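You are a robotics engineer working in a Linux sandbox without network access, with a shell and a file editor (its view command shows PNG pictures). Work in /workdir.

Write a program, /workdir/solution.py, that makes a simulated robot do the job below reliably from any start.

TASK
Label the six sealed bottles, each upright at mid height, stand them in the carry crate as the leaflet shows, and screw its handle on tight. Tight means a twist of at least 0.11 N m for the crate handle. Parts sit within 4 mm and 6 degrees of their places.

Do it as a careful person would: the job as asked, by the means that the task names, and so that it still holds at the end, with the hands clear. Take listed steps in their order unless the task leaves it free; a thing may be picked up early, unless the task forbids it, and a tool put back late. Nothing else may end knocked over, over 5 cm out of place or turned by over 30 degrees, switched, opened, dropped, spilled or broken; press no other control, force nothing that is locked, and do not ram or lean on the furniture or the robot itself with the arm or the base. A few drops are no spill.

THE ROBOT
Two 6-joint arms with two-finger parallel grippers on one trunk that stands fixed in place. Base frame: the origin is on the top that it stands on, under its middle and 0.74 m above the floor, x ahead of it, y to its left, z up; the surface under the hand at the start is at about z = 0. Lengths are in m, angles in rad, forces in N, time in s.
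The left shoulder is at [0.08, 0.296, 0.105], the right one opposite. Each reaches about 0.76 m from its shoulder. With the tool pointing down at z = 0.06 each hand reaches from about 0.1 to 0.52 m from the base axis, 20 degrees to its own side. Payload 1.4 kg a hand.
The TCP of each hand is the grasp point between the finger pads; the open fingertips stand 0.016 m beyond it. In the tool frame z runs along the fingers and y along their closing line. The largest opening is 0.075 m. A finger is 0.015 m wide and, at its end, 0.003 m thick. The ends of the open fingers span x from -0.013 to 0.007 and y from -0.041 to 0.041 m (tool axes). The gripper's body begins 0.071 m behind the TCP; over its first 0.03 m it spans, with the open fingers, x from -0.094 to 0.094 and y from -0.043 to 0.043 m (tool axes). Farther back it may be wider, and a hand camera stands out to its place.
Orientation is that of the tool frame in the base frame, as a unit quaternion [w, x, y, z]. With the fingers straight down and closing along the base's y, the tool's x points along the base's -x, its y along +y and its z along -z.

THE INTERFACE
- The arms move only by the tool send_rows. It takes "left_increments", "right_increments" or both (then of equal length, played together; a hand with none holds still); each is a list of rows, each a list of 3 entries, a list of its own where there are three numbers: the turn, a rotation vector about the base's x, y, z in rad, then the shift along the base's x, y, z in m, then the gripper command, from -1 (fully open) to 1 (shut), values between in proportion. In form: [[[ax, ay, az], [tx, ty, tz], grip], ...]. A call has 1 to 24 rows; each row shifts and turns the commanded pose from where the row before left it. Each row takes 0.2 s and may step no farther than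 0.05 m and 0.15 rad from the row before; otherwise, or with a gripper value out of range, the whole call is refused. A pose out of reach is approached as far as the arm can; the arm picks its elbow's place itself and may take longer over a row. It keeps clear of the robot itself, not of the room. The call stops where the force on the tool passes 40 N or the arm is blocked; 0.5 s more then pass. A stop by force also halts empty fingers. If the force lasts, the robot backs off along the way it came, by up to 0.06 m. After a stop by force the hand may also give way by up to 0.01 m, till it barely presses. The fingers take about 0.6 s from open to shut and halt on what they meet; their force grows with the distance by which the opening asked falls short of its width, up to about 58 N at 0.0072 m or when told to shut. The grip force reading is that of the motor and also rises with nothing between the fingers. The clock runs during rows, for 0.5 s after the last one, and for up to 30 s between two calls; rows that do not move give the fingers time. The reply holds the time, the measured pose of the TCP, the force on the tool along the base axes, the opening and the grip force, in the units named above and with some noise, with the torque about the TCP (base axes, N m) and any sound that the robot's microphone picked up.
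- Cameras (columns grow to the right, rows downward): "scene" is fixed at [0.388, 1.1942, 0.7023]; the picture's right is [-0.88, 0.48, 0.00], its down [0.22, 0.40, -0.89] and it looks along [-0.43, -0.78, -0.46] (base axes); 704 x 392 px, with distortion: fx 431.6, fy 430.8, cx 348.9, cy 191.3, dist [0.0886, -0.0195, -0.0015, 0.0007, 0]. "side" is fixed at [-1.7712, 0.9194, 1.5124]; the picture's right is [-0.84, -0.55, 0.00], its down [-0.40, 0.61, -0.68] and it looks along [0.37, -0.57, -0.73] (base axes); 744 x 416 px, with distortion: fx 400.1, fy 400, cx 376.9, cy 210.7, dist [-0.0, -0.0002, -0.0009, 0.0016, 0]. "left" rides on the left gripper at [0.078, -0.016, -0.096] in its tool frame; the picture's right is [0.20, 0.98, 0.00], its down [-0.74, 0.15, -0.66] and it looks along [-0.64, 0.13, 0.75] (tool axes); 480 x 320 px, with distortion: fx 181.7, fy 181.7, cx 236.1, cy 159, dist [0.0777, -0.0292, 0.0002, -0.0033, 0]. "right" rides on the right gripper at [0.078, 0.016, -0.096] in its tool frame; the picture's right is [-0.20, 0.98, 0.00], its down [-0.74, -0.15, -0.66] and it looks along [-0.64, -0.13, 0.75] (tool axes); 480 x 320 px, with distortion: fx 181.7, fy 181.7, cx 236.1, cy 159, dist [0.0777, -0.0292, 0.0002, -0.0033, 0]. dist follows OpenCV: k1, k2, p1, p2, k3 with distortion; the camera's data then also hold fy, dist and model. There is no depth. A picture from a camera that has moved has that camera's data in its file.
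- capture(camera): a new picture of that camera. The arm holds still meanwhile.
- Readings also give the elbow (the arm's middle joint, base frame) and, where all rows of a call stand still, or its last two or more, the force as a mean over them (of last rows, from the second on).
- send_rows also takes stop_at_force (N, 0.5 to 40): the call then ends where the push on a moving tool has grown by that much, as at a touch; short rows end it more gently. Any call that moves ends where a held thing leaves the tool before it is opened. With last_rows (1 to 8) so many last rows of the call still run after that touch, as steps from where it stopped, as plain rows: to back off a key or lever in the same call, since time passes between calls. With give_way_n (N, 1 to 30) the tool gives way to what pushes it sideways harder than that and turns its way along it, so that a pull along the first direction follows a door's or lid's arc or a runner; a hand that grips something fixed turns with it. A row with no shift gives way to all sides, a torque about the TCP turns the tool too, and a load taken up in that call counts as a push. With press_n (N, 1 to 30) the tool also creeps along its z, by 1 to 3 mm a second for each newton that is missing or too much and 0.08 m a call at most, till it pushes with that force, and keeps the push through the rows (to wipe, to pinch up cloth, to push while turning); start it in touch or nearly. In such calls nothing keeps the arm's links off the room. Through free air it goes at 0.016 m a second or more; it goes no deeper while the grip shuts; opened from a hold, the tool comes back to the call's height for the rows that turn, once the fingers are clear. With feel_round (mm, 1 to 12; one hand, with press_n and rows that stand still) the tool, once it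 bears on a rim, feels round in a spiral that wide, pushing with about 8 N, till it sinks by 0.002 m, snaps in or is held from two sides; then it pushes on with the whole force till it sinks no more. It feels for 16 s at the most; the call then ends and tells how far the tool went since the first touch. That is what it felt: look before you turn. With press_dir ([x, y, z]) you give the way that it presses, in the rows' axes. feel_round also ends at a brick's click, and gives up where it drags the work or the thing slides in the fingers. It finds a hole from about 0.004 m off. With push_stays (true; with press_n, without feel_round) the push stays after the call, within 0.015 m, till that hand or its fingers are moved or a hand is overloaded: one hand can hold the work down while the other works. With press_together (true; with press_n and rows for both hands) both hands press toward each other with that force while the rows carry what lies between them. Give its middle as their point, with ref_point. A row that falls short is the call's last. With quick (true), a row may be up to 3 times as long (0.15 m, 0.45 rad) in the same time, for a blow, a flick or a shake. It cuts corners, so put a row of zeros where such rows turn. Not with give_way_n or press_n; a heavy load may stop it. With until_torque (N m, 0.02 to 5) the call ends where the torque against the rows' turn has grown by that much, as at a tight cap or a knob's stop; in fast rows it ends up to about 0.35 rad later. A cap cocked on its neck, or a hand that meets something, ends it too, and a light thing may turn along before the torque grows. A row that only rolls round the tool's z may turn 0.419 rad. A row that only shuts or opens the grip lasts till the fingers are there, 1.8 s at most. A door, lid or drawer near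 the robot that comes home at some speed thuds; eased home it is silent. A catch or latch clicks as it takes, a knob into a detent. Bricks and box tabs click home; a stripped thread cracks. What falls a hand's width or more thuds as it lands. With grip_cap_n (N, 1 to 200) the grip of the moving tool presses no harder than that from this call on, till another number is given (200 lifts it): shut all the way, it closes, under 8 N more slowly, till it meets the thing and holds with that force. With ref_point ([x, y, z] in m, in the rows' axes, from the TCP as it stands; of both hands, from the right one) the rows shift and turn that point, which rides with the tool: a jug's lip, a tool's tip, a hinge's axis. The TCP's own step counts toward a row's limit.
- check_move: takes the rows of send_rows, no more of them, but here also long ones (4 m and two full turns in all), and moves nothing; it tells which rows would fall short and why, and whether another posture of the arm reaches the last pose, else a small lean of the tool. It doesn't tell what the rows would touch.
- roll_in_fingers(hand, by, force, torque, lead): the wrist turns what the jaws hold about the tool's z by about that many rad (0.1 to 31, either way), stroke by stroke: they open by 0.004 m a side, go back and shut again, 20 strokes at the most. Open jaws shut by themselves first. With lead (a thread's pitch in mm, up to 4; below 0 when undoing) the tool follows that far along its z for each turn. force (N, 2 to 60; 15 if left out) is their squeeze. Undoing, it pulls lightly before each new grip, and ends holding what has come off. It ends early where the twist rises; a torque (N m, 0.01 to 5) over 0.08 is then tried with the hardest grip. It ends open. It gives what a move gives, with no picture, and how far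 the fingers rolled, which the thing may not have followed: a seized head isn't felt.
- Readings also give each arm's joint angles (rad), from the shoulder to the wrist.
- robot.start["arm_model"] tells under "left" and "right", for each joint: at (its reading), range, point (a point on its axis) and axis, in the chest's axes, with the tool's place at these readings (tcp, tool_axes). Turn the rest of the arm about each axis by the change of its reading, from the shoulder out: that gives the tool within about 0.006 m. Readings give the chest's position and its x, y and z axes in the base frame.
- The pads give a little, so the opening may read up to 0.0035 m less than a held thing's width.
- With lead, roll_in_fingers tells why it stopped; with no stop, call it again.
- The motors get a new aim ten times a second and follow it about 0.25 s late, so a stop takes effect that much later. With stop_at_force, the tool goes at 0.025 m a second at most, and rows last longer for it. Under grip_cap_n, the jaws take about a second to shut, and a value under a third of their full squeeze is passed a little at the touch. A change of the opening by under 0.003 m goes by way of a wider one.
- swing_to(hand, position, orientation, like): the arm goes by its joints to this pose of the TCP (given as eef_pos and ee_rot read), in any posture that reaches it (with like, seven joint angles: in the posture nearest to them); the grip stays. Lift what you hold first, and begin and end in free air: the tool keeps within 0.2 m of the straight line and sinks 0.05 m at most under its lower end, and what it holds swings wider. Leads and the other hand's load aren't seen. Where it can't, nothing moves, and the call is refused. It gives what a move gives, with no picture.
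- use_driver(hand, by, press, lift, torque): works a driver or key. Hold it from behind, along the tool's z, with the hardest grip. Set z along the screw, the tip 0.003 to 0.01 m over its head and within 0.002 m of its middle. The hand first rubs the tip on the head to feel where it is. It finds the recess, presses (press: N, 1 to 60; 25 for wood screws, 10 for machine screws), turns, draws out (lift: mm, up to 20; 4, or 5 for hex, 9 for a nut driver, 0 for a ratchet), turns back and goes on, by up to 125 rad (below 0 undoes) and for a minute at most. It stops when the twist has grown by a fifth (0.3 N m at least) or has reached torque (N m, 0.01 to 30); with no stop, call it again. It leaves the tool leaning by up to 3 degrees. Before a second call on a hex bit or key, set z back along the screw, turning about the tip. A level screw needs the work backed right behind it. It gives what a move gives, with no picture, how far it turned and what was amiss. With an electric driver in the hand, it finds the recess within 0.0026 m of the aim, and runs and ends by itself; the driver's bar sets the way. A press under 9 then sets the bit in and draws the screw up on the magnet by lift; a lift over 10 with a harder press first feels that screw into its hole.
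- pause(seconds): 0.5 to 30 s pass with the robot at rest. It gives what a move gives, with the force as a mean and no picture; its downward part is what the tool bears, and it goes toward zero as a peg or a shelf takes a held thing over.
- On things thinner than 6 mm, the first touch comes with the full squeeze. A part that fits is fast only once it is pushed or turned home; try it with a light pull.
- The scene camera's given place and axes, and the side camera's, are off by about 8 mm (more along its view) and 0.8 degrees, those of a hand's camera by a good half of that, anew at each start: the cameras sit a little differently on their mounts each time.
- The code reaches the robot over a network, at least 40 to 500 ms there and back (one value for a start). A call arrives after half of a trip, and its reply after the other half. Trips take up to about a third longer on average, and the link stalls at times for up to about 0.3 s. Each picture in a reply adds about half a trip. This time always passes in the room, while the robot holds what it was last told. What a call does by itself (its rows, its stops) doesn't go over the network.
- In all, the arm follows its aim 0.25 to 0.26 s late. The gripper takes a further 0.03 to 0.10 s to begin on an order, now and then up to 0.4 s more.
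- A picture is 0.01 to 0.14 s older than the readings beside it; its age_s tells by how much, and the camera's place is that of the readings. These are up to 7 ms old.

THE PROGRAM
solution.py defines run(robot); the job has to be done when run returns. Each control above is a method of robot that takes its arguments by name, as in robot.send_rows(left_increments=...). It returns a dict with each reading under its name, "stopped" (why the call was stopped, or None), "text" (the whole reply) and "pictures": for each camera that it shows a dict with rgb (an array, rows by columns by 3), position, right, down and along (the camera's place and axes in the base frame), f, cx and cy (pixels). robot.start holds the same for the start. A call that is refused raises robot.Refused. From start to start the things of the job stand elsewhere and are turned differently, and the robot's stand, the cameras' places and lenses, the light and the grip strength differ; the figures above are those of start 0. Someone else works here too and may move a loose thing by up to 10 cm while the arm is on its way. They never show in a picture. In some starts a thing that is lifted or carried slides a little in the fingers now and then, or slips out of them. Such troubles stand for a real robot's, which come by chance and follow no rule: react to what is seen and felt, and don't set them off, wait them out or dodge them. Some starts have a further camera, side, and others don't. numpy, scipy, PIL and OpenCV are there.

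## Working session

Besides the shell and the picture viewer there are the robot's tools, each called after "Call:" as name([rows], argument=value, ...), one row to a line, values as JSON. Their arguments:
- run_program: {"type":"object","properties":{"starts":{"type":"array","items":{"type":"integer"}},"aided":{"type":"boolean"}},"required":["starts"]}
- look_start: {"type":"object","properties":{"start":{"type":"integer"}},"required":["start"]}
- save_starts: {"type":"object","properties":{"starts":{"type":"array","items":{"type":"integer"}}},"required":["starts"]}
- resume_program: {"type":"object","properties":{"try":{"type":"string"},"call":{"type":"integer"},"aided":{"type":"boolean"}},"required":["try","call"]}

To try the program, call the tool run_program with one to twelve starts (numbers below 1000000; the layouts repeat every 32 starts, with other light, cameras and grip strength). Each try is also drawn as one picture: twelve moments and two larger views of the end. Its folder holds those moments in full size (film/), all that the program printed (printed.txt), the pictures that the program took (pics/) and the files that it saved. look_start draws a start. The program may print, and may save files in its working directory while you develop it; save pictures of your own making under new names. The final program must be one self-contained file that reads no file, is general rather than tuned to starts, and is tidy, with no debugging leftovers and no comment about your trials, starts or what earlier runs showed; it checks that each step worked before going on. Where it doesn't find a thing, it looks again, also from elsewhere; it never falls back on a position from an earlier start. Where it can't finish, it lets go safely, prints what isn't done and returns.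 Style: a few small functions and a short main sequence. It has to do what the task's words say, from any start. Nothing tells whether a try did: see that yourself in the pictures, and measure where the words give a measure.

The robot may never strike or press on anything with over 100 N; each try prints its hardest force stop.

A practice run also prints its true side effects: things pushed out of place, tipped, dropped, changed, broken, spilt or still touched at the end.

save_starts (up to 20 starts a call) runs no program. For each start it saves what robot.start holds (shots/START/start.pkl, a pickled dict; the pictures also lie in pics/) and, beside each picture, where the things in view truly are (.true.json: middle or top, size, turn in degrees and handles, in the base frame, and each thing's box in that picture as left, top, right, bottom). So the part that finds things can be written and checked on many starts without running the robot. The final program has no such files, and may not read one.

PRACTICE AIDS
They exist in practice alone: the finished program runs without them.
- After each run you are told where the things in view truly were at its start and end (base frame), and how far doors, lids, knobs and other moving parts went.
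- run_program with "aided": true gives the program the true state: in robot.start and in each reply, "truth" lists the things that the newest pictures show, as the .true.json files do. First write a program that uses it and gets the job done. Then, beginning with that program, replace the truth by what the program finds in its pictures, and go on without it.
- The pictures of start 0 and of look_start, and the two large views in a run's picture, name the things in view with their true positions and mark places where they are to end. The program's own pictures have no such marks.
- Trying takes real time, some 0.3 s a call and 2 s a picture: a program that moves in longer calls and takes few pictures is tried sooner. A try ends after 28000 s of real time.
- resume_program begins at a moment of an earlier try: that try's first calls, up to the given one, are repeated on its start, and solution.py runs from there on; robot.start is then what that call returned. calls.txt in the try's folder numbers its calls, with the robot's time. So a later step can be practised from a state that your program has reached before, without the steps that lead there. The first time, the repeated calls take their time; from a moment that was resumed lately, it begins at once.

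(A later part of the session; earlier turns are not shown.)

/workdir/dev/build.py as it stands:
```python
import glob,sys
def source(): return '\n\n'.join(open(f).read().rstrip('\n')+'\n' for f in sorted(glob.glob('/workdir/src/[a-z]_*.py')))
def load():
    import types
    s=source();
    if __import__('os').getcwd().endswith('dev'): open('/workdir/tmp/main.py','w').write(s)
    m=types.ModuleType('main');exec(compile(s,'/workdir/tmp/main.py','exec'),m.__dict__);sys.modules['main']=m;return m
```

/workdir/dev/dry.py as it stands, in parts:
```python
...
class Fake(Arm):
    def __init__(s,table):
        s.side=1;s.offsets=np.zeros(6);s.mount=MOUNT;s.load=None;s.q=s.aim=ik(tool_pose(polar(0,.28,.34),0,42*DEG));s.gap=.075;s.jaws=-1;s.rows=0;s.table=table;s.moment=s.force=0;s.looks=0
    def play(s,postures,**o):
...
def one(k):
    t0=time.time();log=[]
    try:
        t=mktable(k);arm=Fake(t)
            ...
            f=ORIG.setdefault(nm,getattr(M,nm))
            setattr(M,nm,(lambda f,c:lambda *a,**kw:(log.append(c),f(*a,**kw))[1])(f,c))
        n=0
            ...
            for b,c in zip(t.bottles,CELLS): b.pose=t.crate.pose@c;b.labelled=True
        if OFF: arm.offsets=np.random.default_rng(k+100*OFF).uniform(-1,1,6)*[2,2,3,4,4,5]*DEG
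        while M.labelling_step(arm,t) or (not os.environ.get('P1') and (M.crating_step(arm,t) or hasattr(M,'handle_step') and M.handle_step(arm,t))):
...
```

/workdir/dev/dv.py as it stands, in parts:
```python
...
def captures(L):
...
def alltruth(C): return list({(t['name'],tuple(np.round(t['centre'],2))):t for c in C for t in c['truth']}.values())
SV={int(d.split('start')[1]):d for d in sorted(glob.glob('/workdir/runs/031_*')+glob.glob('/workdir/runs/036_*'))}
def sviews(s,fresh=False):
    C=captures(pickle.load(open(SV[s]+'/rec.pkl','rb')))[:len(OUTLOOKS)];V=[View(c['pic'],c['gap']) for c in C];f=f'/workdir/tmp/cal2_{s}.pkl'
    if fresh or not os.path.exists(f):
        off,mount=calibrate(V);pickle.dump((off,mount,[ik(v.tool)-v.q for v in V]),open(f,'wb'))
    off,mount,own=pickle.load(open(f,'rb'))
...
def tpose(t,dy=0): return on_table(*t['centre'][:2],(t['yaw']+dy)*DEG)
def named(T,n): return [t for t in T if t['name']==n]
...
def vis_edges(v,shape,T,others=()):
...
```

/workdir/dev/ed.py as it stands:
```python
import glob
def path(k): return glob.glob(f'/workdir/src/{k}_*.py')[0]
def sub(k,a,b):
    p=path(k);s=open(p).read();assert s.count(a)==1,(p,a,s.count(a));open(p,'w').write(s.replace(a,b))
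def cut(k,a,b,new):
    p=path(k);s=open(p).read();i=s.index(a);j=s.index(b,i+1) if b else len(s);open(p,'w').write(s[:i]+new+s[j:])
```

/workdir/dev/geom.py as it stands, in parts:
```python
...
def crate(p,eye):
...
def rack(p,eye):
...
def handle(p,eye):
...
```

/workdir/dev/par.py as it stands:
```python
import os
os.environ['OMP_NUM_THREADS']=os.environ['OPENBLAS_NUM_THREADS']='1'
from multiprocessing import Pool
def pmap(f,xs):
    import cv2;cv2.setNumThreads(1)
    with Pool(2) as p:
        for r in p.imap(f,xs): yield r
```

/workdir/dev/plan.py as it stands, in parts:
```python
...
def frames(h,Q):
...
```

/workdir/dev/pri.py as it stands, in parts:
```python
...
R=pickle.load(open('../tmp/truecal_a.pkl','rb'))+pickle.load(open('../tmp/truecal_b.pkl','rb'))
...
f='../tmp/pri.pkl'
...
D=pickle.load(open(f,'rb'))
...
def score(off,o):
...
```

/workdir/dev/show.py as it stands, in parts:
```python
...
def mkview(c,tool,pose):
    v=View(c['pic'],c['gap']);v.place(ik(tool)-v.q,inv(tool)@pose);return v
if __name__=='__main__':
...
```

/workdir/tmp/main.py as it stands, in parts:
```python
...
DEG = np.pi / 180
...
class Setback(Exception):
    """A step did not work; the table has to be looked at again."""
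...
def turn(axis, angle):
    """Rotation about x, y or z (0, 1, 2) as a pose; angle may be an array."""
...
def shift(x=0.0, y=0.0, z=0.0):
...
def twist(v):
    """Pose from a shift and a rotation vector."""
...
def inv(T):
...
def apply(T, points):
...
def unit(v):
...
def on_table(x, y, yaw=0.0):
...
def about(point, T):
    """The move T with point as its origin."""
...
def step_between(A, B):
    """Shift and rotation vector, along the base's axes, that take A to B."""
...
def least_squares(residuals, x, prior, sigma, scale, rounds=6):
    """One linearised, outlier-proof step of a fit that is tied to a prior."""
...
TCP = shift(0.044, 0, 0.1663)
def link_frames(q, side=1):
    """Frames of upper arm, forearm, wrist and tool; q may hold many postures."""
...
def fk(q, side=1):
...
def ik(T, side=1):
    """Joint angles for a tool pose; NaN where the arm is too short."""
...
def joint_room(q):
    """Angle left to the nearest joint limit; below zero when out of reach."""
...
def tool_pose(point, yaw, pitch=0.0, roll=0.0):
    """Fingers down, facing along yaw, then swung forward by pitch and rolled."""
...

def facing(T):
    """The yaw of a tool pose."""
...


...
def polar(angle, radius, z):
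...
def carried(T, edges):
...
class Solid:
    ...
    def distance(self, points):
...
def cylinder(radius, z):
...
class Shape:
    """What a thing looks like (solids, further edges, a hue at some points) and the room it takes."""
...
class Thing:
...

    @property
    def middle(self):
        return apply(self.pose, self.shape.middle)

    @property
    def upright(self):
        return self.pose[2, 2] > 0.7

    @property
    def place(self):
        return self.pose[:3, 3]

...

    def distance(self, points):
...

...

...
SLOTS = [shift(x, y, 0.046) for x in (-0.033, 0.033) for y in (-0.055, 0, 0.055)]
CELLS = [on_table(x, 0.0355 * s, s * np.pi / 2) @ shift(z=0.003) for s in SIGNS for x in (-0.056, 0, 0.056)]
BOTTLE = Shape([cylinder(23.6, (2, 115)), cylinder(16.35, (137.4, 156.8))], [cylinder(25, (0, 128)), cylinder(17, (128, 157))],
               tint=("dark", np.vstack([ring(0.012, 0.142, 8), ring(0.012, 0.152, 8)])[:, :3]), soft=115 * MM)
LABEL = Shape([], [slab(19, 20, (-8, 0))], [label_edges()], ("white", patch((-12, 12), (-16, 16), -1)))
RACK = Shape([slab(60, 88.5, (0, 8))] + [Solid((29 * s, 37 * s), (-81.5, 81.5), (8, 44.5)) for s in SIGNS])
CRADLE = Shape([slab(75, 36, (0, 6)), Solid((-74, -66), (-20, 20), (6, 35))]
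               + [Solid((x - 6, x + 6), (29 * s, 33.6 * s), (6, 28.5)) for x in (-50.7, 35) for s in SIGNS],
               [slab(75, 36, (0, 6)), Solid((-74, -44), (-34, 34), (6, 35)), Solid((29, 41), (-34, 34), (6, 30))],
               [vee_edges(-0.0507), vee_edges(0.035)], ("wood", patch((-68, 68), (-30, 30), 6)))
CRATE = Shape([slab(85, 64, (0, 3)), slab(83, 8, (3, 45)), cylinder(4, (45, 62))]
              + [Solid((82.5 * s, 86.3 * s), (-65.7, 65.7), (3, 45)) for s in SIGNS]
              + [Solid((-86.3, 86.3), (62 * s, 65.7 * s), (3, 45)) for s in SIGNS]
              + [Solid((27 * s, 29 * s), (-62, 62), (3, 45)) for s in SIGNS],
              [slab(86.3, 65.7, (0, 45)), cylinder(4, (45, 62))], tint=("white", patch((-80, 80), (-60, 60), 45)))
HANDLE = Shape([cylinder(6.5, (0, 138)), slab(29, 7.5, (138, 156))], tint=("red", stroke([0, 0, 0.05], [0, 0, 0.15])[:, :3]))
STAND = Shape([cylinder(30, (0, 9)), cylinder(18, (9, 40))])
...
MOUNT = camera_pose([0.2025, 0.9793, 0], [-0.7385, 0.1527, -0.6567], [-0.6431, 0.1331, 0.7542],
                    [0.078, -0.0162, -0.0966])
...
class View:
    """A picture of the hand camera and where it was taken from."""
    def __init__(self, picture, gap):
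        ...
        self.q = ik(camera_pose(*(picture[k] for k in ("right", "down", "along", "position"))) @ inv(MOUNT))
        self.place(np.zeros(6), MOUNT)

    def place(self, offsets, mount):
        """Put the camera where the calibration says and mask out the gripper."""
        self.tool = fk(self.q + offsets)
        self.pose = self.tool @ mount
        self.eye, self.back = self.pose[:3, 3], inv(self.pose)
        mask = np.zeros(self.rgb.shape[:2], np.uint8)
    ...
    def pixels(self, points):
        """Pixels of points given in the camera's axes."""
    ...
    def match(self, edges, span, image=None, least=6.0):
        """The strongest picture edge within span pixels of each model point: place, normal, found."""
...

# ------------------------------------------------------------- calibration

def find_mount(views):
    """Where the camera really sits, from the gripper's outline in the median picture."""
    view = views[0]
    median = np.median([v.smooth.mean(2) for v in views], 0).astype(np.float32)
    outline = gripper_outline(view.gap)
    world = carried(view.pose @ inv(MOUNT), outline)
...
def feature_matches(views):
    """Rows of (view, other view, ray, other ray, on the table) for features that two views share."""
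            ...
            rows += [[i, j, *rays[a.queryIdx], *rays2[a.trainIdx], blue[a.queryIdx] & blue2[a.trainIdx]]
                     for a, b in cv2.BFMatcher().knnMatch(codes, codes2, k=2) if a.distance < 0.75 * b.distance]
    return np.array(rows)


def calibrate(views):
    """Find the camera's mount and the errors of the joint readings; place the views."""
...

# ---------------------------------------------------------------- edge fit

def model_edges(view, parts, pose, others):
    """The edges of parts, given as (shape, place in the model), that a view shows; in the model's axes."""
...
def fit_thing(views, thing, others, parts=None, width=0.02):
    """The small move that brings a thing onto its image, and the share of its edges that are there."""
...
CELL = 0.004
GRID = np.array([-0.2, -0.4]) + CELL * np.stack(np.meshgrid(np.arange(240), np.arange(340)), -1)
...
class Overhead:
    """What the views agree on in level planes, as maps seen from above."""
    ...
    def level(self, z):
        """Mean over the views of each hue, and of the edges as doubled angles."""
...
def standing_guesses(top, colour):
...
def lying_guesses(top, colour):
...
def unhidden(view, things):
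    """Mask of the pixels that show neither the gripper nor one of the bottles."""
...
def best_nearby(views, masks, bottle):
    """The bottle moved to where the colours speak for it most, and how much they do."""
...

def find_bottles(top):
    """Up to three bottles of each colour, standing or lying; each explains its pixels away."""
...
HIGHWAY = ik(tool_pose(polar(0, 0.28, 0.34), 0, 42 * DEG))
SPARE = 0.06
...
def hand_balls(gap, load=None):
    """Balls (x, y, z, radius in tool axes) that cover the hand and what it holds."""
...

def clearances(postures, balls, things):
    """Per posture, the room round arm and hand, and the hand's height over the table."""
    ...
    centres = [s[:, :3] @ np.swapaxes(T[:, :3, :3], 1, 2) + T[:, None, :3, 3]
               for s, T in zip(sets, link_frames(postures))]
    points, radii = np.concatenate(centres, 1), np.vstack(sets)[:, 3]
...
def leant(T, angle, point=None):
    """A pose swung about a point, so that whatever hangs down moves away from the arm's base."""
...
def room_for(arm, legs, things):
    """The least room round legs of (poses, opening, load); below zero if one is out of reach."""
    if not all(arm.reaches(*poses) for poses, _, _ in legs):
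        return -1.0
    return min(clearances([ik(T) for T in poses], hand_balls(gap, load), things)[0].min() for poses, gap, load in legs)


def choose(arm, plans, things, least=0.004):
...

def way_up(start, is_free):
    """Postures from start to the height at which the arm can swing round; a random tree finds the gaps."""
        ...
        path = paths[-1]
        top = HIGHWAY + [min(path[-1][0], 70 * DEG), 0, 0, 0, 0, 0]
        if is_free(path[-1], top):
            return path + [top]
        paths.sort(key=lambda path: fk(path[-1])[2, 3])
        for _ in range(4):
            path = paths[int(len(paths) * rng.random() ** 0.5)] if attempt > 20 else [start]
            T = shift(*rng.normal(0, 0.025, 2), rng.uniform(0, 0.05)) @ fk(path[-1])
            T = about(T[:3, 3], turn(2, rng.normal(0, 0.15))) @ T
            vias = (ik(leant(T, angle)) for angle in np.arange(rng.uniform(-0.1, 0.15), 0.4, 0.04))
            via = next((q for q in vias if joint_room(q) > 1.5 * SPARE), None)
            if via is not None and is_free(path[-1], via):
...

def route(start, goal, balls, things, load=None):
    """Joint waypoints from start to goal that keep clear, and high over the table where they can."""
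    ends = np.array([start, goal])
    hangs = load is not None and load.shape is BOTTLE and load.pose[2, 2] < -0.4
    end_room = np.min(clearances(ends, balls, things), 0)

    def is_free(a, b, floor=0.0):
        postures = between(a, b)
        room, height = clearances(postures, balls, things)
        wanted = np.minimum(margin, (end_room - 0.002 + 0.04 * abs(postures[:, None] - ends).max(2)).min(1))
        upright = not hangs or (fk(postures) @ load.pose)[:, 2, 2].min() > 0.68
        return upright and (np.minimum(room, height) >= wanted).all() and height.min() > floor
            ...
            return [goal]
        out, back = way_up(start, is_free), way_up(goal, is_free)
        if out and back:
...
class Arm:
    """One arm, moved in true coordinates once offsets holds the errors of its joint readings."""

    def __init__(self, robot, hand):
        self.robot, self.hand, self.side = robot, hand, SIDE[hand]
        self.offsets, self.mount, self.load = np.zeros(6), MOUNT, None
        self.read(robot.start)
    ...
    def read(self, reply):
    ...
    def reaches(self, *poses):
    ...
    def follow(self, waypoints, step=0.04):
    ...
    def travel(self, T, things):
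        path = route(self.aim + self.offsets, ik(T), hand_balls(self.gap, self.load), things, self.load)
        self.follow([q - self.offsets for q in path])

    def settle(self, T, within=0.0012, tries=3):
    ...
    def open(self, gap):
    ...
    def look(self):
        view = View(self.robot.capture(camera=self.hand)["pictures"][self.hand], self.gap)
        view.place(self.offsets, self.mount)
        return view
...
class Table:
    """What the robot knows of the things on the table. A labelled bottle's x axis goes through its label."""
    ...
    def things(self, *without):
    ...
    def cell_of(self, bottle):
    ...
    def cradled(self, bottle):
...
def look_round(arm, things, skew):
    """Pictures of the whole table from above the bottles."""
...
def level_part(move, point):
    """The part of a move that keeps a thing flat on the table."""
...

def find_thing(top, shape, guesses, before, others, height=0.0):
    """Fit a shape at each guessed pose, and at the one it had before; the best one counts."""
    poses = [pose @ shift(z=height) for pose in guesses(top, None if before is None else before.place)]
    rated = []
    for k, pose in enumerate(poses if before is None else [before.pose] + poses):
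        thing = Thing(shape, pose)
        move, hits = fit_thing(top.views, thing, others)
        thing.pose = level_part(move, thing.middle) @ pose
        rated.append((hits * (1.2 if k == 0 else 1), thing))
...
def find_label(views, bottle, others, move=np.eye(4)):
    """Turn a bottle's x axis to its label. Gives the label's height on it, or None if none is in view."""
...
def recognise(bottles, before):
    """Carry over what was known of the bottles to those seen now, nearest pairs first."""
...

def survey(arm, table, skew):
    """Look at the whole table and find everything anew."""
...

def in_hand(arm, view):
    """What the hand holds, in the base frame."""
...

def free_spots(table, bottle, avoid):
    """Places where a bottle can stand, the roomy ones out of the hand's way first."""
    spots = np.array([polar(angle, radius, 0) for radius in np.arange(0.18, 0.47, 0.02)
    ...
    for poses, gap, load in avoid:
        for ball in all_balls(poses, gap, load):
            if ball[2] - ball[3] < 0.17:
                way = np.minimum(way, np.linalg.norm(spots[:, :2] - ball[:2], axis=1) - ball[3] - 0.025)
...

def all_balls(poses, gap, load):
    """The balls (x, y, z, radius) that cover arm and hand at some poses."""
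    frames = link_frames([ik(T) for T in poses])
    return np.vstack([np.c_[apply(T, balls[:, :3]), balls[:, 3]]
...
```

```bash
cd /workdir/dev; cat > /tmp/e1.py <<'EOF'
from ed import *
cut('c','def calibrate(views):','# ---------------------------------------------------------------- edge fit','''class Calibration:
    """Where the camera is mounted and what the joint readings are off by, in all views and in each one."""

    def __init__(self, views):
        self.views, self.mount = views, find_mount(views)
        self.q, self.errors = np.array([v.q for v in views]), np.zeros((len(views) + 1, 6))
        self.place_views()
        self.rows = feature_matches(views)
        for scale in (6, 4, 2.5, 1.5, 0.8):
            self.improve(scale)

    def place_views(self):
        for view, own in zip(self.views, self.errors[1:]):
            view.place(self.errors[0] + own, self.mount)

    def feature_misses(self, cameras):
        """By how many pixels matched rays miss each other, and the table if they are on it."""
        first, second = (cameras[k] for k in self.rows[:, :2].T.astype(int))
        a = np.einsum("nij,nj->ni", first[:, :3, :3], self.rows[:, 2:5])
        b = np.einsum("nij,nj->ni", second[:, :3, :3], self.rows[:, 5:8])
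        base = second[:, :3, 3] - first[:, :3, 3]
        ta, tb = np.cross(base, a), np.cross(base, b)
        skew = (a * tb).sum(1) / np.sqrt((ta ** 2 + tb ** 2).sum(1) + 1e-12)
        landed = unit(a * (first[:, 2, 3] / np.maximum(-a[:, 2], 0.05))[:, None] - base)
        slide = ((landed - b) * unit(np.cross(tb, b))).sum(1)
        return self.views[0].focal[0] * np.r_[skew, slide[self.rows[:, 8] > 0]]

    def improve(self, scale, things=()):
        """One round of fitting. Things of known size fix the scale; they are moved into place as well."""
        rows = [np.zeros((0, 9))]
        for (i, view), (j, thing) in product(enumerate(self.views), enumerate(things)):
            edges = model_edges(view, [(thing.shape, np.eye(4))], thing.pose, [t for t in things if t is not thing])[::2]
            if len(edges):
                at, normal, ok = view.match(carried(thing.pose, edges), 4 * scale)
                rows.append(np.c_[np.tile([i, j], (len(edges), 1)), edges[:, :3], at, normal][ok])
        rows, n = np.vstack(rows), self.errors.size

        def moved(x):
            return [about(t.middle, on_table(*move)) @ t.pose for t, move in zip(things, x[n:].reshape(-1, 3))]

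        def misses(x):
            cameras = fk(self.q + x[:6] + x[6:n].reshape(-1, 6)) @ self.mount
            T = (inv(cameras)[:, None] @ np.reshape(moved(x), (-1, 4, 4)))[tuple(rows[:, :2].T.astype(int))]
            at = self.views[0].pixels(np.einsum("nij,nj->ni", T[:, :3, :3], rows[:, 2:5]) + T[:, :3, 3])
            return np.r_[self.feature_misses(cameras), ((at - rows[:, 5:7]) * rows[:, 7:]).sum(1)]

        x = np.r_[self.errors.ravel(), np.zeros(3 * len(things))]
        sigma = np.r_[JOINT_SPREAD, np.full(n - 6, 0.002 if scale > 2 else 0.005), [0.02, 0.02, 0.05] * len(things)]
        x, _ = least_squares(misses, x, np.r_[JOINT_SAG, 0 * x[6:]], sigma, scale)
        self.errors = x[:n].reshape(-1, 6)
        self.place_views()
        for thing, pose in zip(things, moved(x)):
            thing.pose = pose


''')
sub('c','''# ------------------------------------------------------------- calibration

''','''# ------------------------------------------------------------- calibration

JOINT_SAG = np.array([0, 0, -0.5, 1, 0, 0]) * DEG
JOINT_SPREAD = np.array([0.5, 1, 0.2, 0.4, 2, 2.5]) * DEG


''')
sub('c','''                     for a, b in cv2.BFMatcher().knnMatch(codes, codes2, k=2) if a.distance < 0.75 * b.distance]
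    return np.array(rows)''','''                     for a, b in cv2.BFMatcher().knnMatch(codes, codes2, k=2) if a.distance < 0.75 * b.distance]
    return np.array(rows)[::len(rows) // 3000 + 1]''')
cut('f','def survey(arm','def in_hand','''def find_all(views, table):
    """Find everything in the views. Bottles that were in the crate stay there, wherever it is."""
    calibration, cells = Calibration(views), {b: table.cell_of(b) for b in table.bottles if b not in table.loose()}
    top = Overhead(views)
    table.crate = find_thing(top, CRATE, crate_guesses, table.crate, [], [(BOTTLE, CELLS[n]) for n in cells.values()])
    for bottle, number in cells.items():
        bottle.pose = table.crate.pose @ CELLS[number]
    loose = find_bottles(top, list(cells))
    if len(loose) + len(cells) < 6:
        raise Setback("a bottle is out of sight")
    recognise(loose, [b for b in table.bottles if b not in cells])
    table.bottles = bottles = loose + list(cells)
    table.cradle = find_thing(top, CRADLE, cradle_guesses, table.cradle, bottles)
    table.rack = find_thing(top, RACK, rack_guesses, table.rack, bottles)
    if table.rack.pose[0, 0] > 0:
        table.rack.pose = table.rack.pose @ turn(2, np.pi)
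    if table.mounted:
        table.handle.pose[:2, 3] = table.crate.place[:2]
    else:
        table.handle = find_thing(top, HANDLE, handle_guesses, table.handle, bottles, height=0.01)
        table.stand = Thing(STAND, on_table(*table.handle.place[:2]))
    for bottle in loose:
        if not bottle.upright:
            bottle.pose[2, 3] = 0.043 if table.cradled(bottle) else 0.025
        move, _ = fit_thing(views, bottle, table.things(bottle))
        bottle.pose = level_part(move, bottle.middle) @ bottle.pose
    for scale in (1.2, 0.9, 0.6, 0.5, 0.4):
        calibration.improve(scale, [table.crate, table.cradle, table.rack, table.handle] + bottles)
    bare = top.level(0.0)["table"] > 0.2
    for bottle in bottles:
        bare |= bottle.distance(np.dstack([GRID, np.full(bare.shape, 0.025)])) < 0.02
    table.bare = cv2.distanceTransform(cv2.medianBlur(bare.astype(np.uint8), 5), cv2.DIST_L2, 5) * CELL
    return calibration


def survey(arm, table, skew):
    """Look at the whole table and find everything anew."""
    views = look_round(arm, table.things(), skew)
    calibration = find_all(views, table)
    arm.offsets, arm.mount = calibration.errors[0], calibration.mount
    for bottle in table.loose():
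        if bottle.labelled:
            find_label(views, bottle, table.things(bottle))


''')
sub('f','''def find_thing(top, shape, guesses, before, others, height=0.0):''','''def find_thing(top, shape, guesses, before, others, contents=(), height=0.0):''')
sub('f','''        move, hits = fit_thing(top.views, thing, others)
''','''        move, hits = fit_thing(top.views, thing, others, [(shape, np.eye(4)), *contents])
''')
sub('f','''    poses = [pose @ shift(z=height) for pose in guesses(top, None if before is None else before.place)]
''','''    poses = [pose @ shift(z=height) for pose in guesses(top, None if before is None else before.place)]
    if before is not None and shape is CRATE:
        poses = [pose if pose[:3, 0] @ before.pose[:3, 0] > 0 else pose @ turn(2, np.pi) for pose in poses]
''')
cut('d','def find_bottles',None,'''def find_bottles(top, known):
    """Bottles besides the known ones, up to three of a colour, standing or lying; each explains its pixels away."""
    found = list(known)
    options = [Thing(BOTTLE, pose, colour) for colour in ("amber", "green")
               for pose in standing_guesses(top, colour) + lying_guesses(top, colour)]
    while True:
        masks = [unhidden(view, found) for view in top.views]
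        options = [b for b in options if sum(f.colour == b.colour for f in found) < 3
                   and all(f.distance(apply(b.pose, np.outer(np.arange(0.02, 0.15, 0.01), [0, 0, 1]))).min() > 0.01 for f in found)]
        rated = sorted((best_nearby(top.views, masks, b) for b in options), key=lambda pair: -pair[0])
        if not rated or rated[0][0] < 0.15:
            return found[len(known):]
        found.append(rated[0][1])
        options = [b for score, b in rated if score > -0.4]
''')
EOF
PYTHONPATH=. python /tmp/e1.py; cat > cal2.py <<'EOF'
from par import *
from dv import *
from pri import R,score
def one(r):
    s=r[0];C=captures(pickle.load(open(SV[s]+'/rec.pkl','rb')))[:19];V=[View(c['pic'],c['gap']) for c in C];T=alltruth(C);t=Table();t0=time.time()
    try: c=find_all(V,t)
    except Setback as e: return s,str(e),None,None
    E=[min((x.middle[:2]-u['centre'][:2] for u in named(T,n)),key=np.linalg.norm,default=np.zeros(2)) for x,n in [(t.crate,'carry crate'),(t.cradle,'bottle cradle'),(t.handle,'crate handle')]+[(b,'sealed bottle') for b in t.bottles]]
    return s,score(c.errors[0],r[2]),1000*np.array(E),time.time()-t0
S=[]
for s,sc,E,dt in pmap(one,R):
    if E is None: print(s,sc);continue
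    S.append(sc);print(s,np.round(sc,1),np.linalg.norm(E,axis=1).round(),'%.0fs'%dt)
S=np.array(S);print(' mean',S.mean(0).round(1),'\n std ',S.std(0).round(1),'\n max ',abs(S).max(0).round(1))
EOF
time python cal2.py
```

```text
0 [-1.1  1.1 -1.5  2.2 -1.4  3.4  0.2 -0.3  0.2] [3. 3. 3. 6. 5. 6. 4. 6. 4.] 45s
34 [ 0.7  0.3  0.6  0.4  0.5  0.4  0.1 -0.1 -0. ] [3. 2. 2. 2. 2. 2. 2. 4. 6.] 48s
36 [ 0.5  2.  -0.2  2.2 -0.2  2.4  0.2 -0.1 -0.5] [2. 6. 1. 9. 5. 4. 5. 3. 6.] 44s
37 [ 3.5 -0.   3.7 -0.9  3.3 -2.  -0.  -0.1 -0.6] [9. 6. 8. 9. 8. 9. 8. 7. 8.] 44s
40 [ 2.1  1.4  1.7  1.2  1.5  1.   0.  -0.2 -0.4] [  5.   2.   5.   8.   4.   5.   3.   2. 165.] 36s
42 [-1.3  2.4 -2.2  3.3 -2.1  4.2 -0.  -0.1 -0.6] [4. 4. 6. 2. 3. 2. 2. 5. 2.] 36s
46 [ 1.1  1.2  0.8  1.3  0.6  1.4 -0.  -0.2 -0.5] [3. 1. 3. 4. 6. 8. 5. 7. 2.] 42s
51 [ 0.2  1.7 -0.3  1.9 -0.4  2.1  0.1 -0.1 -0.1] [2. 2. 2. 1. 1. 1. 0. 1. 0.] 40s
55 [-2.3  0.5 -2.7  1.6 -2.4  2.8 -0.  -0.1 -0. ] [5. 5. 5. 4. 6. 5. 5. 5. 6.] 45s
62 [-2.1  3.1 -3.2  3.8 -3.   4.4  0.   0.1 -0.3] [6. 8. 9. 5. 6. 7. 5. 6. 6.] 45s
63 [-2.5  3.8 -3.8  4.9 -3.6  6.1  0.5  0.   0.7] [ 9. 11.  7. 15. 14. 16. 12. 12. 15.] 38s
72 [ 2.5  0.4  2.4  0.1  2.2 -0.3  0.  -0.2 -0.4] [6. 4. 5. 5. 9. 7. 4. 4. 4.] 38s
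100002 a bottle is out of sight
100003 [ 2.8 -1.1  3.3 -1.7  3.  -2.3  0.  -0.2 -1. ] [11.  8.  9. 13. 12. 15.  8. 14. 16.] 47s
100007 [ 5.5 -4.   7.2 -5.8  6.8 -7.7  0.5 -0.1  0.1] [17. 15. 16. 17. 17. 18. 22. 13. 14.] 43s
200004 [ 0.2  3.  -0.8  3.  -0.9  3.1  0.2  0.  -0.2] [ 2.  5.  1. 10.  7.  5.  6.  6.  5.] 48s
200005 [ 4.  -2.9  5.1 -3.7  4.7 -4.6 -0.1 -0.3 -0.6] [12.  9. 10. 11. 10. 12. 12. 10. 13.] 48s
200006 [  9.   -7.4  12.1 -10.6  11.4 -14.    0.1  -0.1  -0.7] [20. 18. 19. 19. 21. 19. 20. 22. 19.] 47s
 mean [ 1.3  0.3  1.3  0.2  1.2  0.   0.1 -0.1 -0.3] 
 std  [3.  2.8 4.  3.8 3.7 4.9 0.2 0.1 0.4] 
 max  [ 9.   7.4 12.1 10.6 11.4 14.   0.5  0.3  1. ]
real	6m36.441s
user	12m29.807s
sys	0m2.286s
```

```bash
cd /workdir/dev; cat > truecal2.py <<'EOF'
from par import *
from dv import *
from pri import D,R
CAPS=Shape([cylinder(16.35,(137.4,156.8))])
def one(i):
    s,rows,q,mount,o=D[i];C=captures(pickle.load(open(SV[s]+'/rec.pkl','rb')))[:19];V=[View(c['pic'],c['gap']) for c in C];T=alltruth(C);rows=rows[::len(rows)//2500+1];first,second=rows[:,:2].T.astype(int)
    lb=named(T,'sticky label');items=[(CRATE,tpose(named(T,'carry crate')[0]))]
    if len(lb)==6: Rk=on_table(*np.mean([t['centre'][:2] for t in lb],0),lb[0]['yaw']*DEG);items+=[(RACK,Rk)]+[(LABEL,Rk@S) for S in SLOTS]
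    items+=[(CRADLE,tpose(t)) for t in named(T,'bottle cradle')]+[(HANDLE,tpose(t)@shift(z=.01)) for t in named(T,'crate handle')]+[(CAPS,tpose(t)) for t in named(T,'sealed bottle') if t['tilt']<5]
    x=np.r_[o,0,0,0,0,0,0,R[i][6].ravel()]
    def cams(x): return shift(*x[6:9])@fk(q+x[:6]+x[12:].reshape(-1,6))@mount@twist(np.r_[0,0,0,x[9:12]])
    for span in(4,3,2,2,1.5):
        F=[]
        for v,P in zip(V,cams(x)):
            v.place(0*o,mount);v.pose=P;v.eye=P[:3,3];v.back=inv(P)
            E=np.vstack([vis_edges(v,sh,P) for sh,P in items])[::2]
            if len(E)==0: F.append((np.zeros((0,3)),np.zeros((0,2)),np.zeros((0,2))));continue
            at,n,ok=v.match(E,span);F.append((E[ok,:3],at[ok],n[ok]))
        def misses(x):
            T=cams(x)
            a=np.einsum("nij,nj->ni",T[first,:3,:3],rows[:,2:5]);b=np.einsum("nij,nj->ni",T[second,:3,:3],rows[:,5:8]);base=T[second,:3,3]-T[first,:3,3];ta,tb=np.cross(base,a),np.cross(base,b)
            return np.concatenate([180*(a*tb).sum(1)/np.sqrt((ta**2+tb**2).sum(1)+1e-12)]+[((v.pixels(apply(inv(t),P))-at)*n).sum(1) for v,t,(P,at,n) in zip(V,T,F)])
        x,r=least_squares(misses,x,0*x,np.r_[[.05]*6,[.03]*3,[.003]*3,np.full(q.size,.005)],max(.4,span*.2))
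    return s,x[:6],x[6:9],x[9:12],x[12:].reshape(-1,6),(abs(r[len(rows):])<.8).mean(),C[0]
if __name__=='__main__':
    out=[]
    for r in pmap(one,range(len(D))):
        s,o,c,w,own,f,_=r;out.append(r[:6]);q0=ik(tool_pose([.35,.25,.12],0,0));d=step_between(fk(q0),fk(q0+o))[0]
        print(s,'%.2f'%f,(o/DEG).round(1),'c',(1000*c).round(),'tcp',(1000*(d+c)).round(),'w',(w/DEG).round(1),'own',(1000*own.std(0)).round(),flush=True)
    pickle.dump(out,open('../tmp/truecal2.pkl','wb'))
EOF
time python truecal2.py
```

```text
0 0.92 [ 0.4 -0.4  1.4  0.3  1.7 -0.5] c [ 2. -4.  7.] tcp [-5.  1.  3.] w [ 0.  -0.1  0. ] own [2. 2. 3. 2. 3. 2.]
34 0.89 [ 0.  -0.1 -0.8  1.3  0.8  2.6] c [ 0. -1. -0.] tcp [-1. -1.  3.] w [-0.1  0.   0. ] own [1. 1. 1. 1. 2. 2.]
36 0.91 [-0.3 -0.3  0.3  1.2  0.5 -1.7] c [ 5. -5.  2.] tcp [-1.  0.  3.] w [-0.  0. -0.] own [2. 1. 1. 2. 3. 3.]
37 0.91 [-0.6 -0.5  1.3 -2.2 -0.8  0.7] c [-7.  1.  7.] tcp [-3.  1.  3.] w [-0. -0. -0.] own [2. 2. 1. 1. 2. 2.]
40 0.91 [-0.3 -0.2 -1.2  0.7 -0.9 -0.1] c [-1. -1. -3.] tcp [ 1. -2.  3.] w [-0.2 -0.  -0. ] own [1. 2. 2. 1. 2. 2.]
42 0.90 [-0.6 -0.  -0.4  2.3 -1.2 -0.1] c [ 7. -0.  0.] tcp [-1.  1.  4.] w [-0.  0. -0.] own [2. 1. 2. 2. 3. 2.]
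46 0.93 [-0.5 -0.2  0.3  0.6 -0.2  1.9] c [1. 0. 2.] tcp [-3.  1.  3.] w [-0.1  0.  -0. ] own [2. 1. 1. 2. 3. 3.]
51 0.91 [-0.1 -0.3  0.5  0.8 -0.3 -1.2] c [ 2. -1.  2.] tcp [-4.  0.  3.] w [-0.2 -0.  -0.1] own [1. 2. 2. 1. 3. 1.]
55 0.93 [-0.  -0.2  1.6  1.  -0.6 -1.8] c [ 6. -1.  8.] tcp [-5.  1.  4.] w [0.  0.1 0.2] own [2. 2. 2. 2. 2. 1.]
62 0.92 [-0.5 -0.2 -0.3  2.4 -0.9  1.3] c [ 8. -1. -2.] tcp [-1. -1.  2.] w [-0.2 -0.  -0. ] own [2. 2. 2. 1. 3. 2.]
63 0.94 [ 0.6 -0.8  2.5  1.5  3.7  2.2] c [11. -4.  8.] tcp [-4.  5.  4.] w [0.  0.1 0.1] own [2. 1. 1. 2. 1. 2.]
72 0.91 [-0.4 -0.3 -0.7  0.3 -1.1 -0.1] c [-3. -1. -1.] tcp [-1. -2.  3.] w [-0.1  0.   0. ] own [1. 2. 2. 1. 2. 2.]
100002 0.91 [-0.1 -0.1 -1.3  1.8  0.9  3.2] c [ 0. -1. -2.] tcp [-1.  0.  4.] w [-0.2  0.   0. ] own [2. 2. 1. 2. 2. 2.]
100003 0.91 [-1.   0.3 -1.5  0.3 -2.2  1.2] c [-4.  0. -3.] tcp [ 1. -3.  2.] w [-0.1 -0.1  0.1] own [1. 2. 3. 2. 2. 2.]
100007 0.88 [-0.1  0.2 -2.  -0.8  1.6 -3.4] c [-11.  -6.  -2.] tcp [ 2. -0.  4.] w [-0.1 -0.  -0. ] own [2. 2. 2. 2. 3. 2.]
200004 0.92 [-0.4 -0.1 -0.3  1.7  0.5 -1.2] c [ 5. -3. -1.] tcp [-0.  2.  2.] w [-0.2  0.   0.1] own [2. 1. 1. 2. 3. 3.]
200005 0.90 [-0.5  0.3 -1.  -0.5 -0.5  0.8] c [-8.  0. -0.] tcp [-2. -1.  2.] w [-0.1 -0.1 -0. ] own [1. 3. 2. 2. 2. 2.]
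200006 0.89 [ 0.1  0.4 -2.3 -2.1  0.3  3.2] c [-18.   2.  -4.] tcp [ 0. -3.  1.] w [-0.1 -0.2 -0. ] own [2. 3. 3. 2. 2. 2.]
real	1m7.770s
user	2m6.970s
sys	0m2.814s
```

```bash
cd /workdir/dev; python - <<'EOF'
from dv import *
from scipy.optimize import least_squares as ls
R=pickle.load(open('../tmp/truecal2.pkl','rb'))
O=np.array([r[1] for r in R]);print('off',O.mean(0)/DEG,O.std(0)/DEG)
def res(p):
    q0=ik(tool_pose(p[:3],p[4],p[3]));return np.array([1000*((fk(q0+o)-fk(q0))[:3,3]+c) for _,o,c,*_ in R])
r=ls(lambda p:(res(p)-res(p).mean(0)).ravel(),[.35,.25,.12,0,0]);print(r.x,res(r.x).mean(0),res(r.x).std(0))
for p in ([.39,.22,.125,0,0],[.35,.3,.15,0,0],[.35,.3,.1,0,0],[.36,.3,.18,.1,0]): print(p,res(p).mean(0),res(p).std(0))
st=[]
for s,o,c,*_ in R:
    S=pickle.load(open(SV[s]+'/rec.pkl','rb'))[0][2];w,x,y,z=S['left_ee_rot'];T=shift(*S['left_eef_pos'])@twist(np.r_[0,0,0,Rotation.from_quat([x,y,z,w]).as_rotvec()]);q0=ik(T)
    st.append(1000*((fk(q0+o)-fk(q0))[:3,3]+c))
print('start',np.mean(st,0),np.std(st,0))
W=np.array([r[4] for r in R]);print((1000*W.mean(0)).round().astype(int).T);print(np.mean([r[3] for r in R],0)/DEG)
EOF
```

```text
off [-0.24 -0.14 -0.21  0.59  0.07  0.39] [0.37 0.29 1.27 1.27 1.33 1.8 ]
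[0.38 0.29 0.21 0.1  0.29] [-2.35 -0.13  2.75] [0.81 1.29 0.88]
[0.39, 0.22, 0.125, 0, 0] [-1.54  0.21  3.05] [1.55 2.05 1.01]
[0.35, 0.3, 0.15, 0, 0] [-2.04 -0.32  2.94] [1.6  1.33 0.99]
[0.35, 0.3, 0.1, 0, 0] [-1.74 -0.32  2.95] [2.41 1.33 0.98]
[0.36, 0.3, 0.18, 0.1, 0] [-2.27 -0.28  2.78] [1.22 1.31 0.89]
start [-1.92  0.26  2.98] [2.34 4.28 1.15]Traceback (most recent call last):
  File "<stdin>", line 14, in <module>
ValueError: setting an array element with a sequence. The requested array has an inhomogeneous shape after 1 dimensions. The detected shape was (18,) + inhomogeneous part.
```

```bash
cd /workdir/dev
cat > /tmp/e1.py <<'EOF'
from ed import *
sub('a','''def facing(T):''','''def base_error(offsets):
    """Errors of the joint readings turn the tool, but hardly shift it where the readings were zeroed."""
    zeroed = ik(tool_pose([0.38, 0.3, 0.2], 0, 10 * DEG))
    return shift(*(fk(zeroed) - fk(zeroed + offsets))[:3, 3] + [-0.002, 0, 0.003])


def facing(T):''')
sub('c','''        self.place(np.zeros(6), MOUNT)

    def place(self, offsets, mount):
        """Put the camera where the calibration says and mask out the gripper."""
        self.tool = fk(self.q + offsets)
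        self.pose = self.tool @ mount
''','''        self.place(fk(self.q), MOUNT)

    def place(self, tool, mount):
        """Put the camera where the calibration says and mask out the gripper."""
        self.tool, self.pose = tool, tool @ mount
''')
sub('c','''JOINT_SAG = np.array([0, 0, -0.5, 1, 0, 0]) * DEG
JOINT_SPREAD = np.array([0.5, 1, 0.2, 0.4, 2, 2.5]) * DEG
''','''JOINT_SPREAD = np.array([0.3, 0.3, 1.5, 1.5, 1.5, 2]) * DEG
''')
sub('c','''    def place_views(self):
        for view, own in zip(self.views, self.errors[1:]):
            view.place(self.errors[0] + own, self.mount)
''','''    def tools(self, errors):
        return base_error(errors[0]) @ fk(self.q + errors[0] + errors[1:])

    def place_views(self):
        for view, tool in zip(self.views, self.tools(self.errors)):
            view.place(tool, self.mount)
''')
sub('c','cameras = fk(self.q + x[:6] + x[6:n].reshape(-1, 6)) @ self.mount','cameras = self.tools(x[:n].reshape(-1, 6)) @ self.mount')
sub('c','np.full(n - 6, 0.002 if scale > 2 else 0.005)','np.full(n - 6, 0.003)')
sub('c','np.r_[JOINT_SAG, 0 * x[6:]]','0 * x')
sub('e','''def clearances(postures, balls, things):''','''def clearances(arm, postures, balls, things):''')
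sub('e','''for s, T in zip(sets, link_frames(postures))]''','''for s, T in zip(sets, arm.frames(postures))]''')
sub('e','''    if not all(arm.reaches(*poses) for poses, _, _ in legs):
        return -1.0
    return min(clearances([ik(T) for T in poses], hand_balls(gap, load), things)[0].min() for poses, gap, load in legs)
''','''    if not all(arm.reaches(*poses) for poses, _, _ in legs):
        return -1.0
    return min(clearances(arm, [arm.joints(T) for T in poses], hand_balls(gap, load), things)[0].min()
               for poses, gap, load in legs)
''')
sub('e','def way_up(start, is_free):','def way_up(arm, start, is_free):')
sub('e','top = HIGHWAY + [min','top = HIGHWAY - arm.offsets + [min')
sub('e','paths.sort(key=lambda path: fk(path[-1])[2, 3])','paths.sort(key=lambda path: arm.tool(path[-1])[2, 3])')
sub('e','rng.uniform(0, 0.05)) @ fk(path[-1])','rng.uniform(0, 0.05)) @ arm.tool(path[-1])')
sub('e','vias = (ik(leant(T, angle))','vias = (arm.joints(leant(T, angle))')
sub('e','joint_room(q) > 1.5 * SPARE','joint_room(q) > SPARE')
sub('e','''def route(start, goal, balls, things, load=None):
    """Joint waypoints from start to goal that keep clear, and high over the table where they can."""
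    ends = np.array([start, goal])
''','''def route(arm, goal, things):
    """Joint waypoints to a goal that keep clear, and high over the table where they can."""
    start, load = arm.aim, arm.load
    ends, balls = np.array([start, goal]), hand_balls(arm.gap, load)
''')
sub('e','np.min(clearances(ends, balls, things), 0)','np.min(clearances(arm, ends, balls, things), 0)')
sub('e','room, height = clearances(postures, balls, things)','room, height = clearances(arm, postures, balls, things)')
sub('e','(fk(postures) @ load.pose)','(arm.tool(postures) @ load.pose)')
sub('e','way_up(start, is_free), way_up(goal, is_free)','way_up(arm, start, is_free), way_up(arm, goal, is_free)')
sub('e','''"""One arm, moved in true coordinates once offsets holds the errors of its joint readings."""''','''"""One arm. Postures are joint readings; poses are true ones once offsets and base hold its errors."""''')
sub('e','''self.offsets, self.mount, self.load = np.zeros(6), MOUNT, None''','''self.offsets, self.base, self.mount, self.load = np.zeros(6), np.eye(4), MOUNT, None''')
sub('e','''    @property
    def pose(self):
        return fk(self.q + self.offsets, self.side)

    @property
    def target(self):
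        return fk(self.aim + self.offsets, self.side)

    def joints(self, T):
        return ik(T, self.side) - self.offsets
''','''    def frames(self, postures):
        return [self.base @ T for T in link_frames(postures + self.offsets, self.side)]

    def tool(self, postures):
        return self.frames(postures)[-1]

    @property
    def pose(self):
        return self.tool(self.q)

    @property
    def target(self):
        return self.tool(self.aim)

    def joints(self, T):
        return ik(inv(self.base) @ T, self.side) - self.offsets
''')
sub('e','''        path = route(self.aim + self.offsets, ik(T), hand_balls(self.gap, self.load), things, self.load)
        self.follow([q - self.offsets for q in path])
''','''        if joint_room(self.joints(T)) < 0.01:
            raise Setback("out of reach")
        self.follow(route(self, self.joints(T), things))
''')
sub('e','view.place(self.offsets, self.mount)','view.place(self.tool(view.q), self.mount)')
sub('g','def free_spots(table, bottle, avoid):','def free_spots(arm, table, bottle, avoid):')
sub('g','in all_balls(poses, gap, load):\n            if','in all_balls(arm, poses, gap, load):\n            if')
sub('g','def all_balls(poses, gap, load):','def all_balls(arm, poses, gap, load):')
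sub('g','frames = link_frames([ik(T) for T in poses])','frames = arm.frames([arm.joints(T) for T in poses])')
sub('g','free_spots(table, bottle, avoid)\n    for','free_spots(arm, table, bottle, avoid)\n    for')
sub('f','arm.offsets, arm.mount = calibration.errors[0], calibration.mount','arm.offsets, arm.base, arm.mount = calibration.errors[0], base_error(calibration.errors[0]), calibration.mount')
EOF
PYTHONPATH=. python /tmp/e1.py; cat > cal3.py <<'EOF'
from par import *
from dv import *
from pri import D
R=pickle.load(open('../tmp/truecal2.pkl','rb'))
Q=[ik(tool_pose(polar(a,r,z),a,p*DEG)) for a,r,z,p in((0,.2,.07,5),(0,.5,.15,35),(1,.35,.15,20))]
def score(off,o,c):
    out=[]
    for q in Q: d,w=step_between(shift(*c)@fk(q+o),base_error(off)@fk(q+off));out+=list(1000*d)
    return out+list(w/DEG)
def one(i):
    s,rows,q,mount,_=D[i];c=Calibration.__new__(Calibration);c.views=[Plan(focal=[181.7],pixels=lambda p:p[:,:2])];c.mount=mount;c.q=q;c.errors=np.zeros((len(q)+1,6));c.rows=rows[::len(rows)//3000+1];c.place_views=lambda:0
    for sc in (6,4,2.5,1.5,.8,.5): c.improve(sc)
    return s,score(c.errors[0],R[i][1],R[i][2])
if __name__=='__main__':
    S=[]
    for s,sc in pmap(one,range(len(D))): S.append(sc)
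    S=np.array(S);print(' mean',S.mean(0).round(1),'\n std ',S.std(0).round(1),'\n max ',abs(S).max(0).round(1))
EOF
time python cal3.py
```

```text
 mean [-0.5  0.7  0.9  0.  -0.6 -0.5  1.4  1.5  0.2 -0.2 -0.  -0.4] 
 std  [2.1 1.6 1.3 1.2 1.6 0.9 1.5 1.4 0.9 0.3 0.2 0.4] 
 max  [4.1 3.6 3.3 2.1 3.5 2.3 4.2 4.1 2.3 0.7 0.6 1.1]
real	0m16.011s
user	0m30.259s
sys	0m0.594s
```

```bash
cd /workdir/dev; cat > /tmp/e1.py <<'EOF'
from ed import *
cut('c','class Calibration:','# ---------------------------------------------------------------- edge fit','''def calibrate(views):
    """Find the camera's mount and the errors of the joint readings; place the views."""
    mount = find_mount(views)
    for view in views:
        view.place(view.tool, mount)
    rows, q = feature_matches(views), np.array([v.q for v in views])

    def tools(x):
        return base_error(x[:6]) @ fk(q + x[:6] + x[6:].reshape(-1, 6))

    def misses(x):
        first, second = (tools(x) @ mount)[rows[:, :2].T.astype(int)]
        a = np.einsum("nij,nj->ni", first[:, :3, :3], rows[:, 2:5])
        b = np.einsum("nij,nj->ni", second[:, :3, :3], rows[:, 5:8])
        base = second[:, :3, 3] - first[:, :3, 3]
        ta, tb = np.cross(base, a), np.cross(base, b)
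        skew = (a * tb).sum(1) / np.sqrt((ta ** 2 + tb ** 2).sum(1) + 1e-12)
        landed = unit(a * (first[:, 2, 3] / np.maximum(-a[:, 2], 0.05))[:, None] - base)
        slide = ((landed - b) * unit(np.cross(tb, b))).sum(1)
        return views[0].focal[0] * np.r_[skew, slide[rows[:, 8] > 0]]

    x = np.zeros(6 + q.size)
    for scale in (6, 4, 2.5, 1.5, 0.8, 0.5):
        x, _ = least_squares(misses, x, 0 * x, np.r_[JOINT_SPREAD, np.full(q.size, 0.003)], scale)
    for view, tool in zip(views, tools(x)):
        view.place(tool, mount)
    return x[:6], mount


''')
cut('f','def find_all(views','def in_hand','''def find_all(views, table):
    """Find everything in the views. Bottles that were in the crate stay there, wherever it is."""
    top, cells = Overhead(views), {b: CELLS[table.cell_of(b)] for b in table.bottles if b not in table.loose()}
    table.crate = find_thing(top, CRATE, crate_guesses, table.crate, [], [(BOTTLE, cell) for cell in cells.values()])
    for bottle, cell in cells.items():
        bottle.pose = table.crate.pose @ cell
    loose = find_bottles(top, list(cells))
    if len(loose) + len(cells) < 6:
        raise Setback("a bottle is out of sight")
    recognise(loose, [b for b in table.bottles if b not in cells])
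    table.bottles = bottles = loose + list(cells)
    table.cradle = find_thing(top, CRADLE, cradle_guesses, table.cradle, bottles)
    table.rack = find_thing(top, RACK, rack_guesses, table.rack, bottles)
    if table.rack.pose[0, 0] > 0:
        table.rack.pose = table.rack.pose @ turn(2, np.pi)
    if table.mounted:
        table.handle.pose[:2, 3] = table.crate.place[:2]
    else:
        table.handle = find_thing(top, HANDLE, handle_guesses, table.handle, bottles, height=0.01)
        table.stand = Thing(STAND, on_table(*table.handle.place[:2]))
    for bottle in loose:
        if not bottle.upright:
            bottle.pose[2, 3] = 0.043 if table.cradled(bottle) else 0.025
        move, _ = fit_thing(views, bottle, table.things(bottle))
        bottle.pose = level_part(move, bottle.middle) @ bottle.pose
        if bottle.labelled:
            find_label(views, bottle, table.things(bottle))
    bare = top.level(0.0)["table"] > 0.2
    for bottle in bottles:
        bare |= bottle.distance(np.dstack([GRID, np.full(bare.shape, 0.025)])) < 0.02
    table.bare = cv2.distanceTransform(cv2.medianBlur(bare.astype(np.uint8), 5), cv2.DIST_L2, 5) * CELL


def survey(arm, table, skew):
    """Look at the whole table and find everything anew."""
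    views = look_round(arm, table.things(), skew)
    arm.offsets, arm.mount = calibrate(views)
    arm.base = base_error(arm.offsets)
    find_all(views, table)


''')
EOF
PYTHONPATH=. python /tmp/e1.py
python - <<'EOF'
s=open('dv.py').read()
s=s.replace("cal2_{s}","cal3_{s}").replace("[ik(v.tool)-v.q for v in V]","[v.tool for v in V]")
open('dv.py','w').write(s)
s=open('show.py').read()
s=s.replace("v.place(ik(tool)-v.q,inv(tool)@pose)","v.place(tool,inv(tool)@pose)")
open('show.py','w').write(s)
s=open('dry.py').read()
s=s.replace("s.offsets=np.zeros(6);","s.offsets=np.zeros(6);s.base=np.eye(4);").replace("uniform(-1,1,6)*[2,2,3,4,4,5]*DEG","uniform(-1,1,6)*[.5,.5,2.5,2.5,3,4]*DEG;arm.base=base_error(arm.offsets)")
open('dry.py','w').write(s)
EOF
cat > fa.py <<'EOF'
from par import *
from dv import *
import sys
def one(s):
    t0=time.time();V,T,off,mount=sviews(s);t=Table();t1=time.time()
    try: find_all(V,t)
    except Setback as e: return s,str(e),0,0
    E=[min((x.middle[:2]-u['centre'][:2] for u in named(T,n)),key=np.linalg.norm,default=np.zeros(2)) for x,n in [(t.crate,'carry crate'),(t.cradle,'bottle cradle'),(t.handle,'crate handle')]+[(b,'sealed bottle') for b in t.bottles]]
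    lb=named(T,'sticky label');E.append(t.rack.place[:2]-np.mean([l['centre'][:2] for l in lb],0))
    return s,(1000*np.linalg.norm(E,axis=1)).round(),round(t1-t0),round(time.time()-t1)
for r in pmap(one,[int(a) for a in sys.argv[1:]] or list(SV)): print(*r,flush=True)
EOF
time python fa.py
```

```text
0 [3. 2. 3. 2. 3. 2. 1. 1. 5. 3.] 6 26
34 [3. 2. 3. 5. 5. 4. 7. 7. 9. 4.] 6 26
36 [2. 4. 1. 4. 4. 4. 5. 4. 2. 3.] 6 27
37 [3. 3. 5. 3. 2. 3. 1. 1. 1. 5.] 6 28
40 [  1.   3.   3.   4.   7.   3.   7.   3. 176.   2.] 8 31
42 [1. 3. 3. 3. 4. 3. 3. 4. 4. 4.] 7 31
46 [1. 2. 1. 2. 4. 5. 4. 3. 2. 2.] 8 26
51 [3. 2. 4. 2. 3. 1. 2. 3. 1. 3.] 7 25
55 [3. 3. 5. 2. 1. 1. 1. 3. 0. 6.] 7 32
62 [1. 4. 4. 7. 6. 8. 3. 4. 2. 5.] 9 32
63 [4. 4. 5. 3. 2. 2. 4. 4. 5. 7.] 8 27
72 [2. 3. 3. 4. 8. 4. 8. 4. 2. 6.] 7 27
100002 a bottle is out of sight 0 0
100003 [1. 5. 4. 9. 6. 9. 6. 6. 8. 7.] 13 39
100007 [ 3.  1.  3.  4.  4.  5. 11.  2.  0.  5.] 12 34
200004 [ 1.  3.  3.  9.  4.  6.  4.  7. 10.  5.] 11 28
200005 [3. 1. 4. 3. 3. 4. 5. 2. 7. 6.] 9 25
200006 [4. 2. 6. 3. 4. 2. 2. 6. 1. 9.] 6 22
real	5m33.013s
user	10m39.164s
sys	0m2.166s
```

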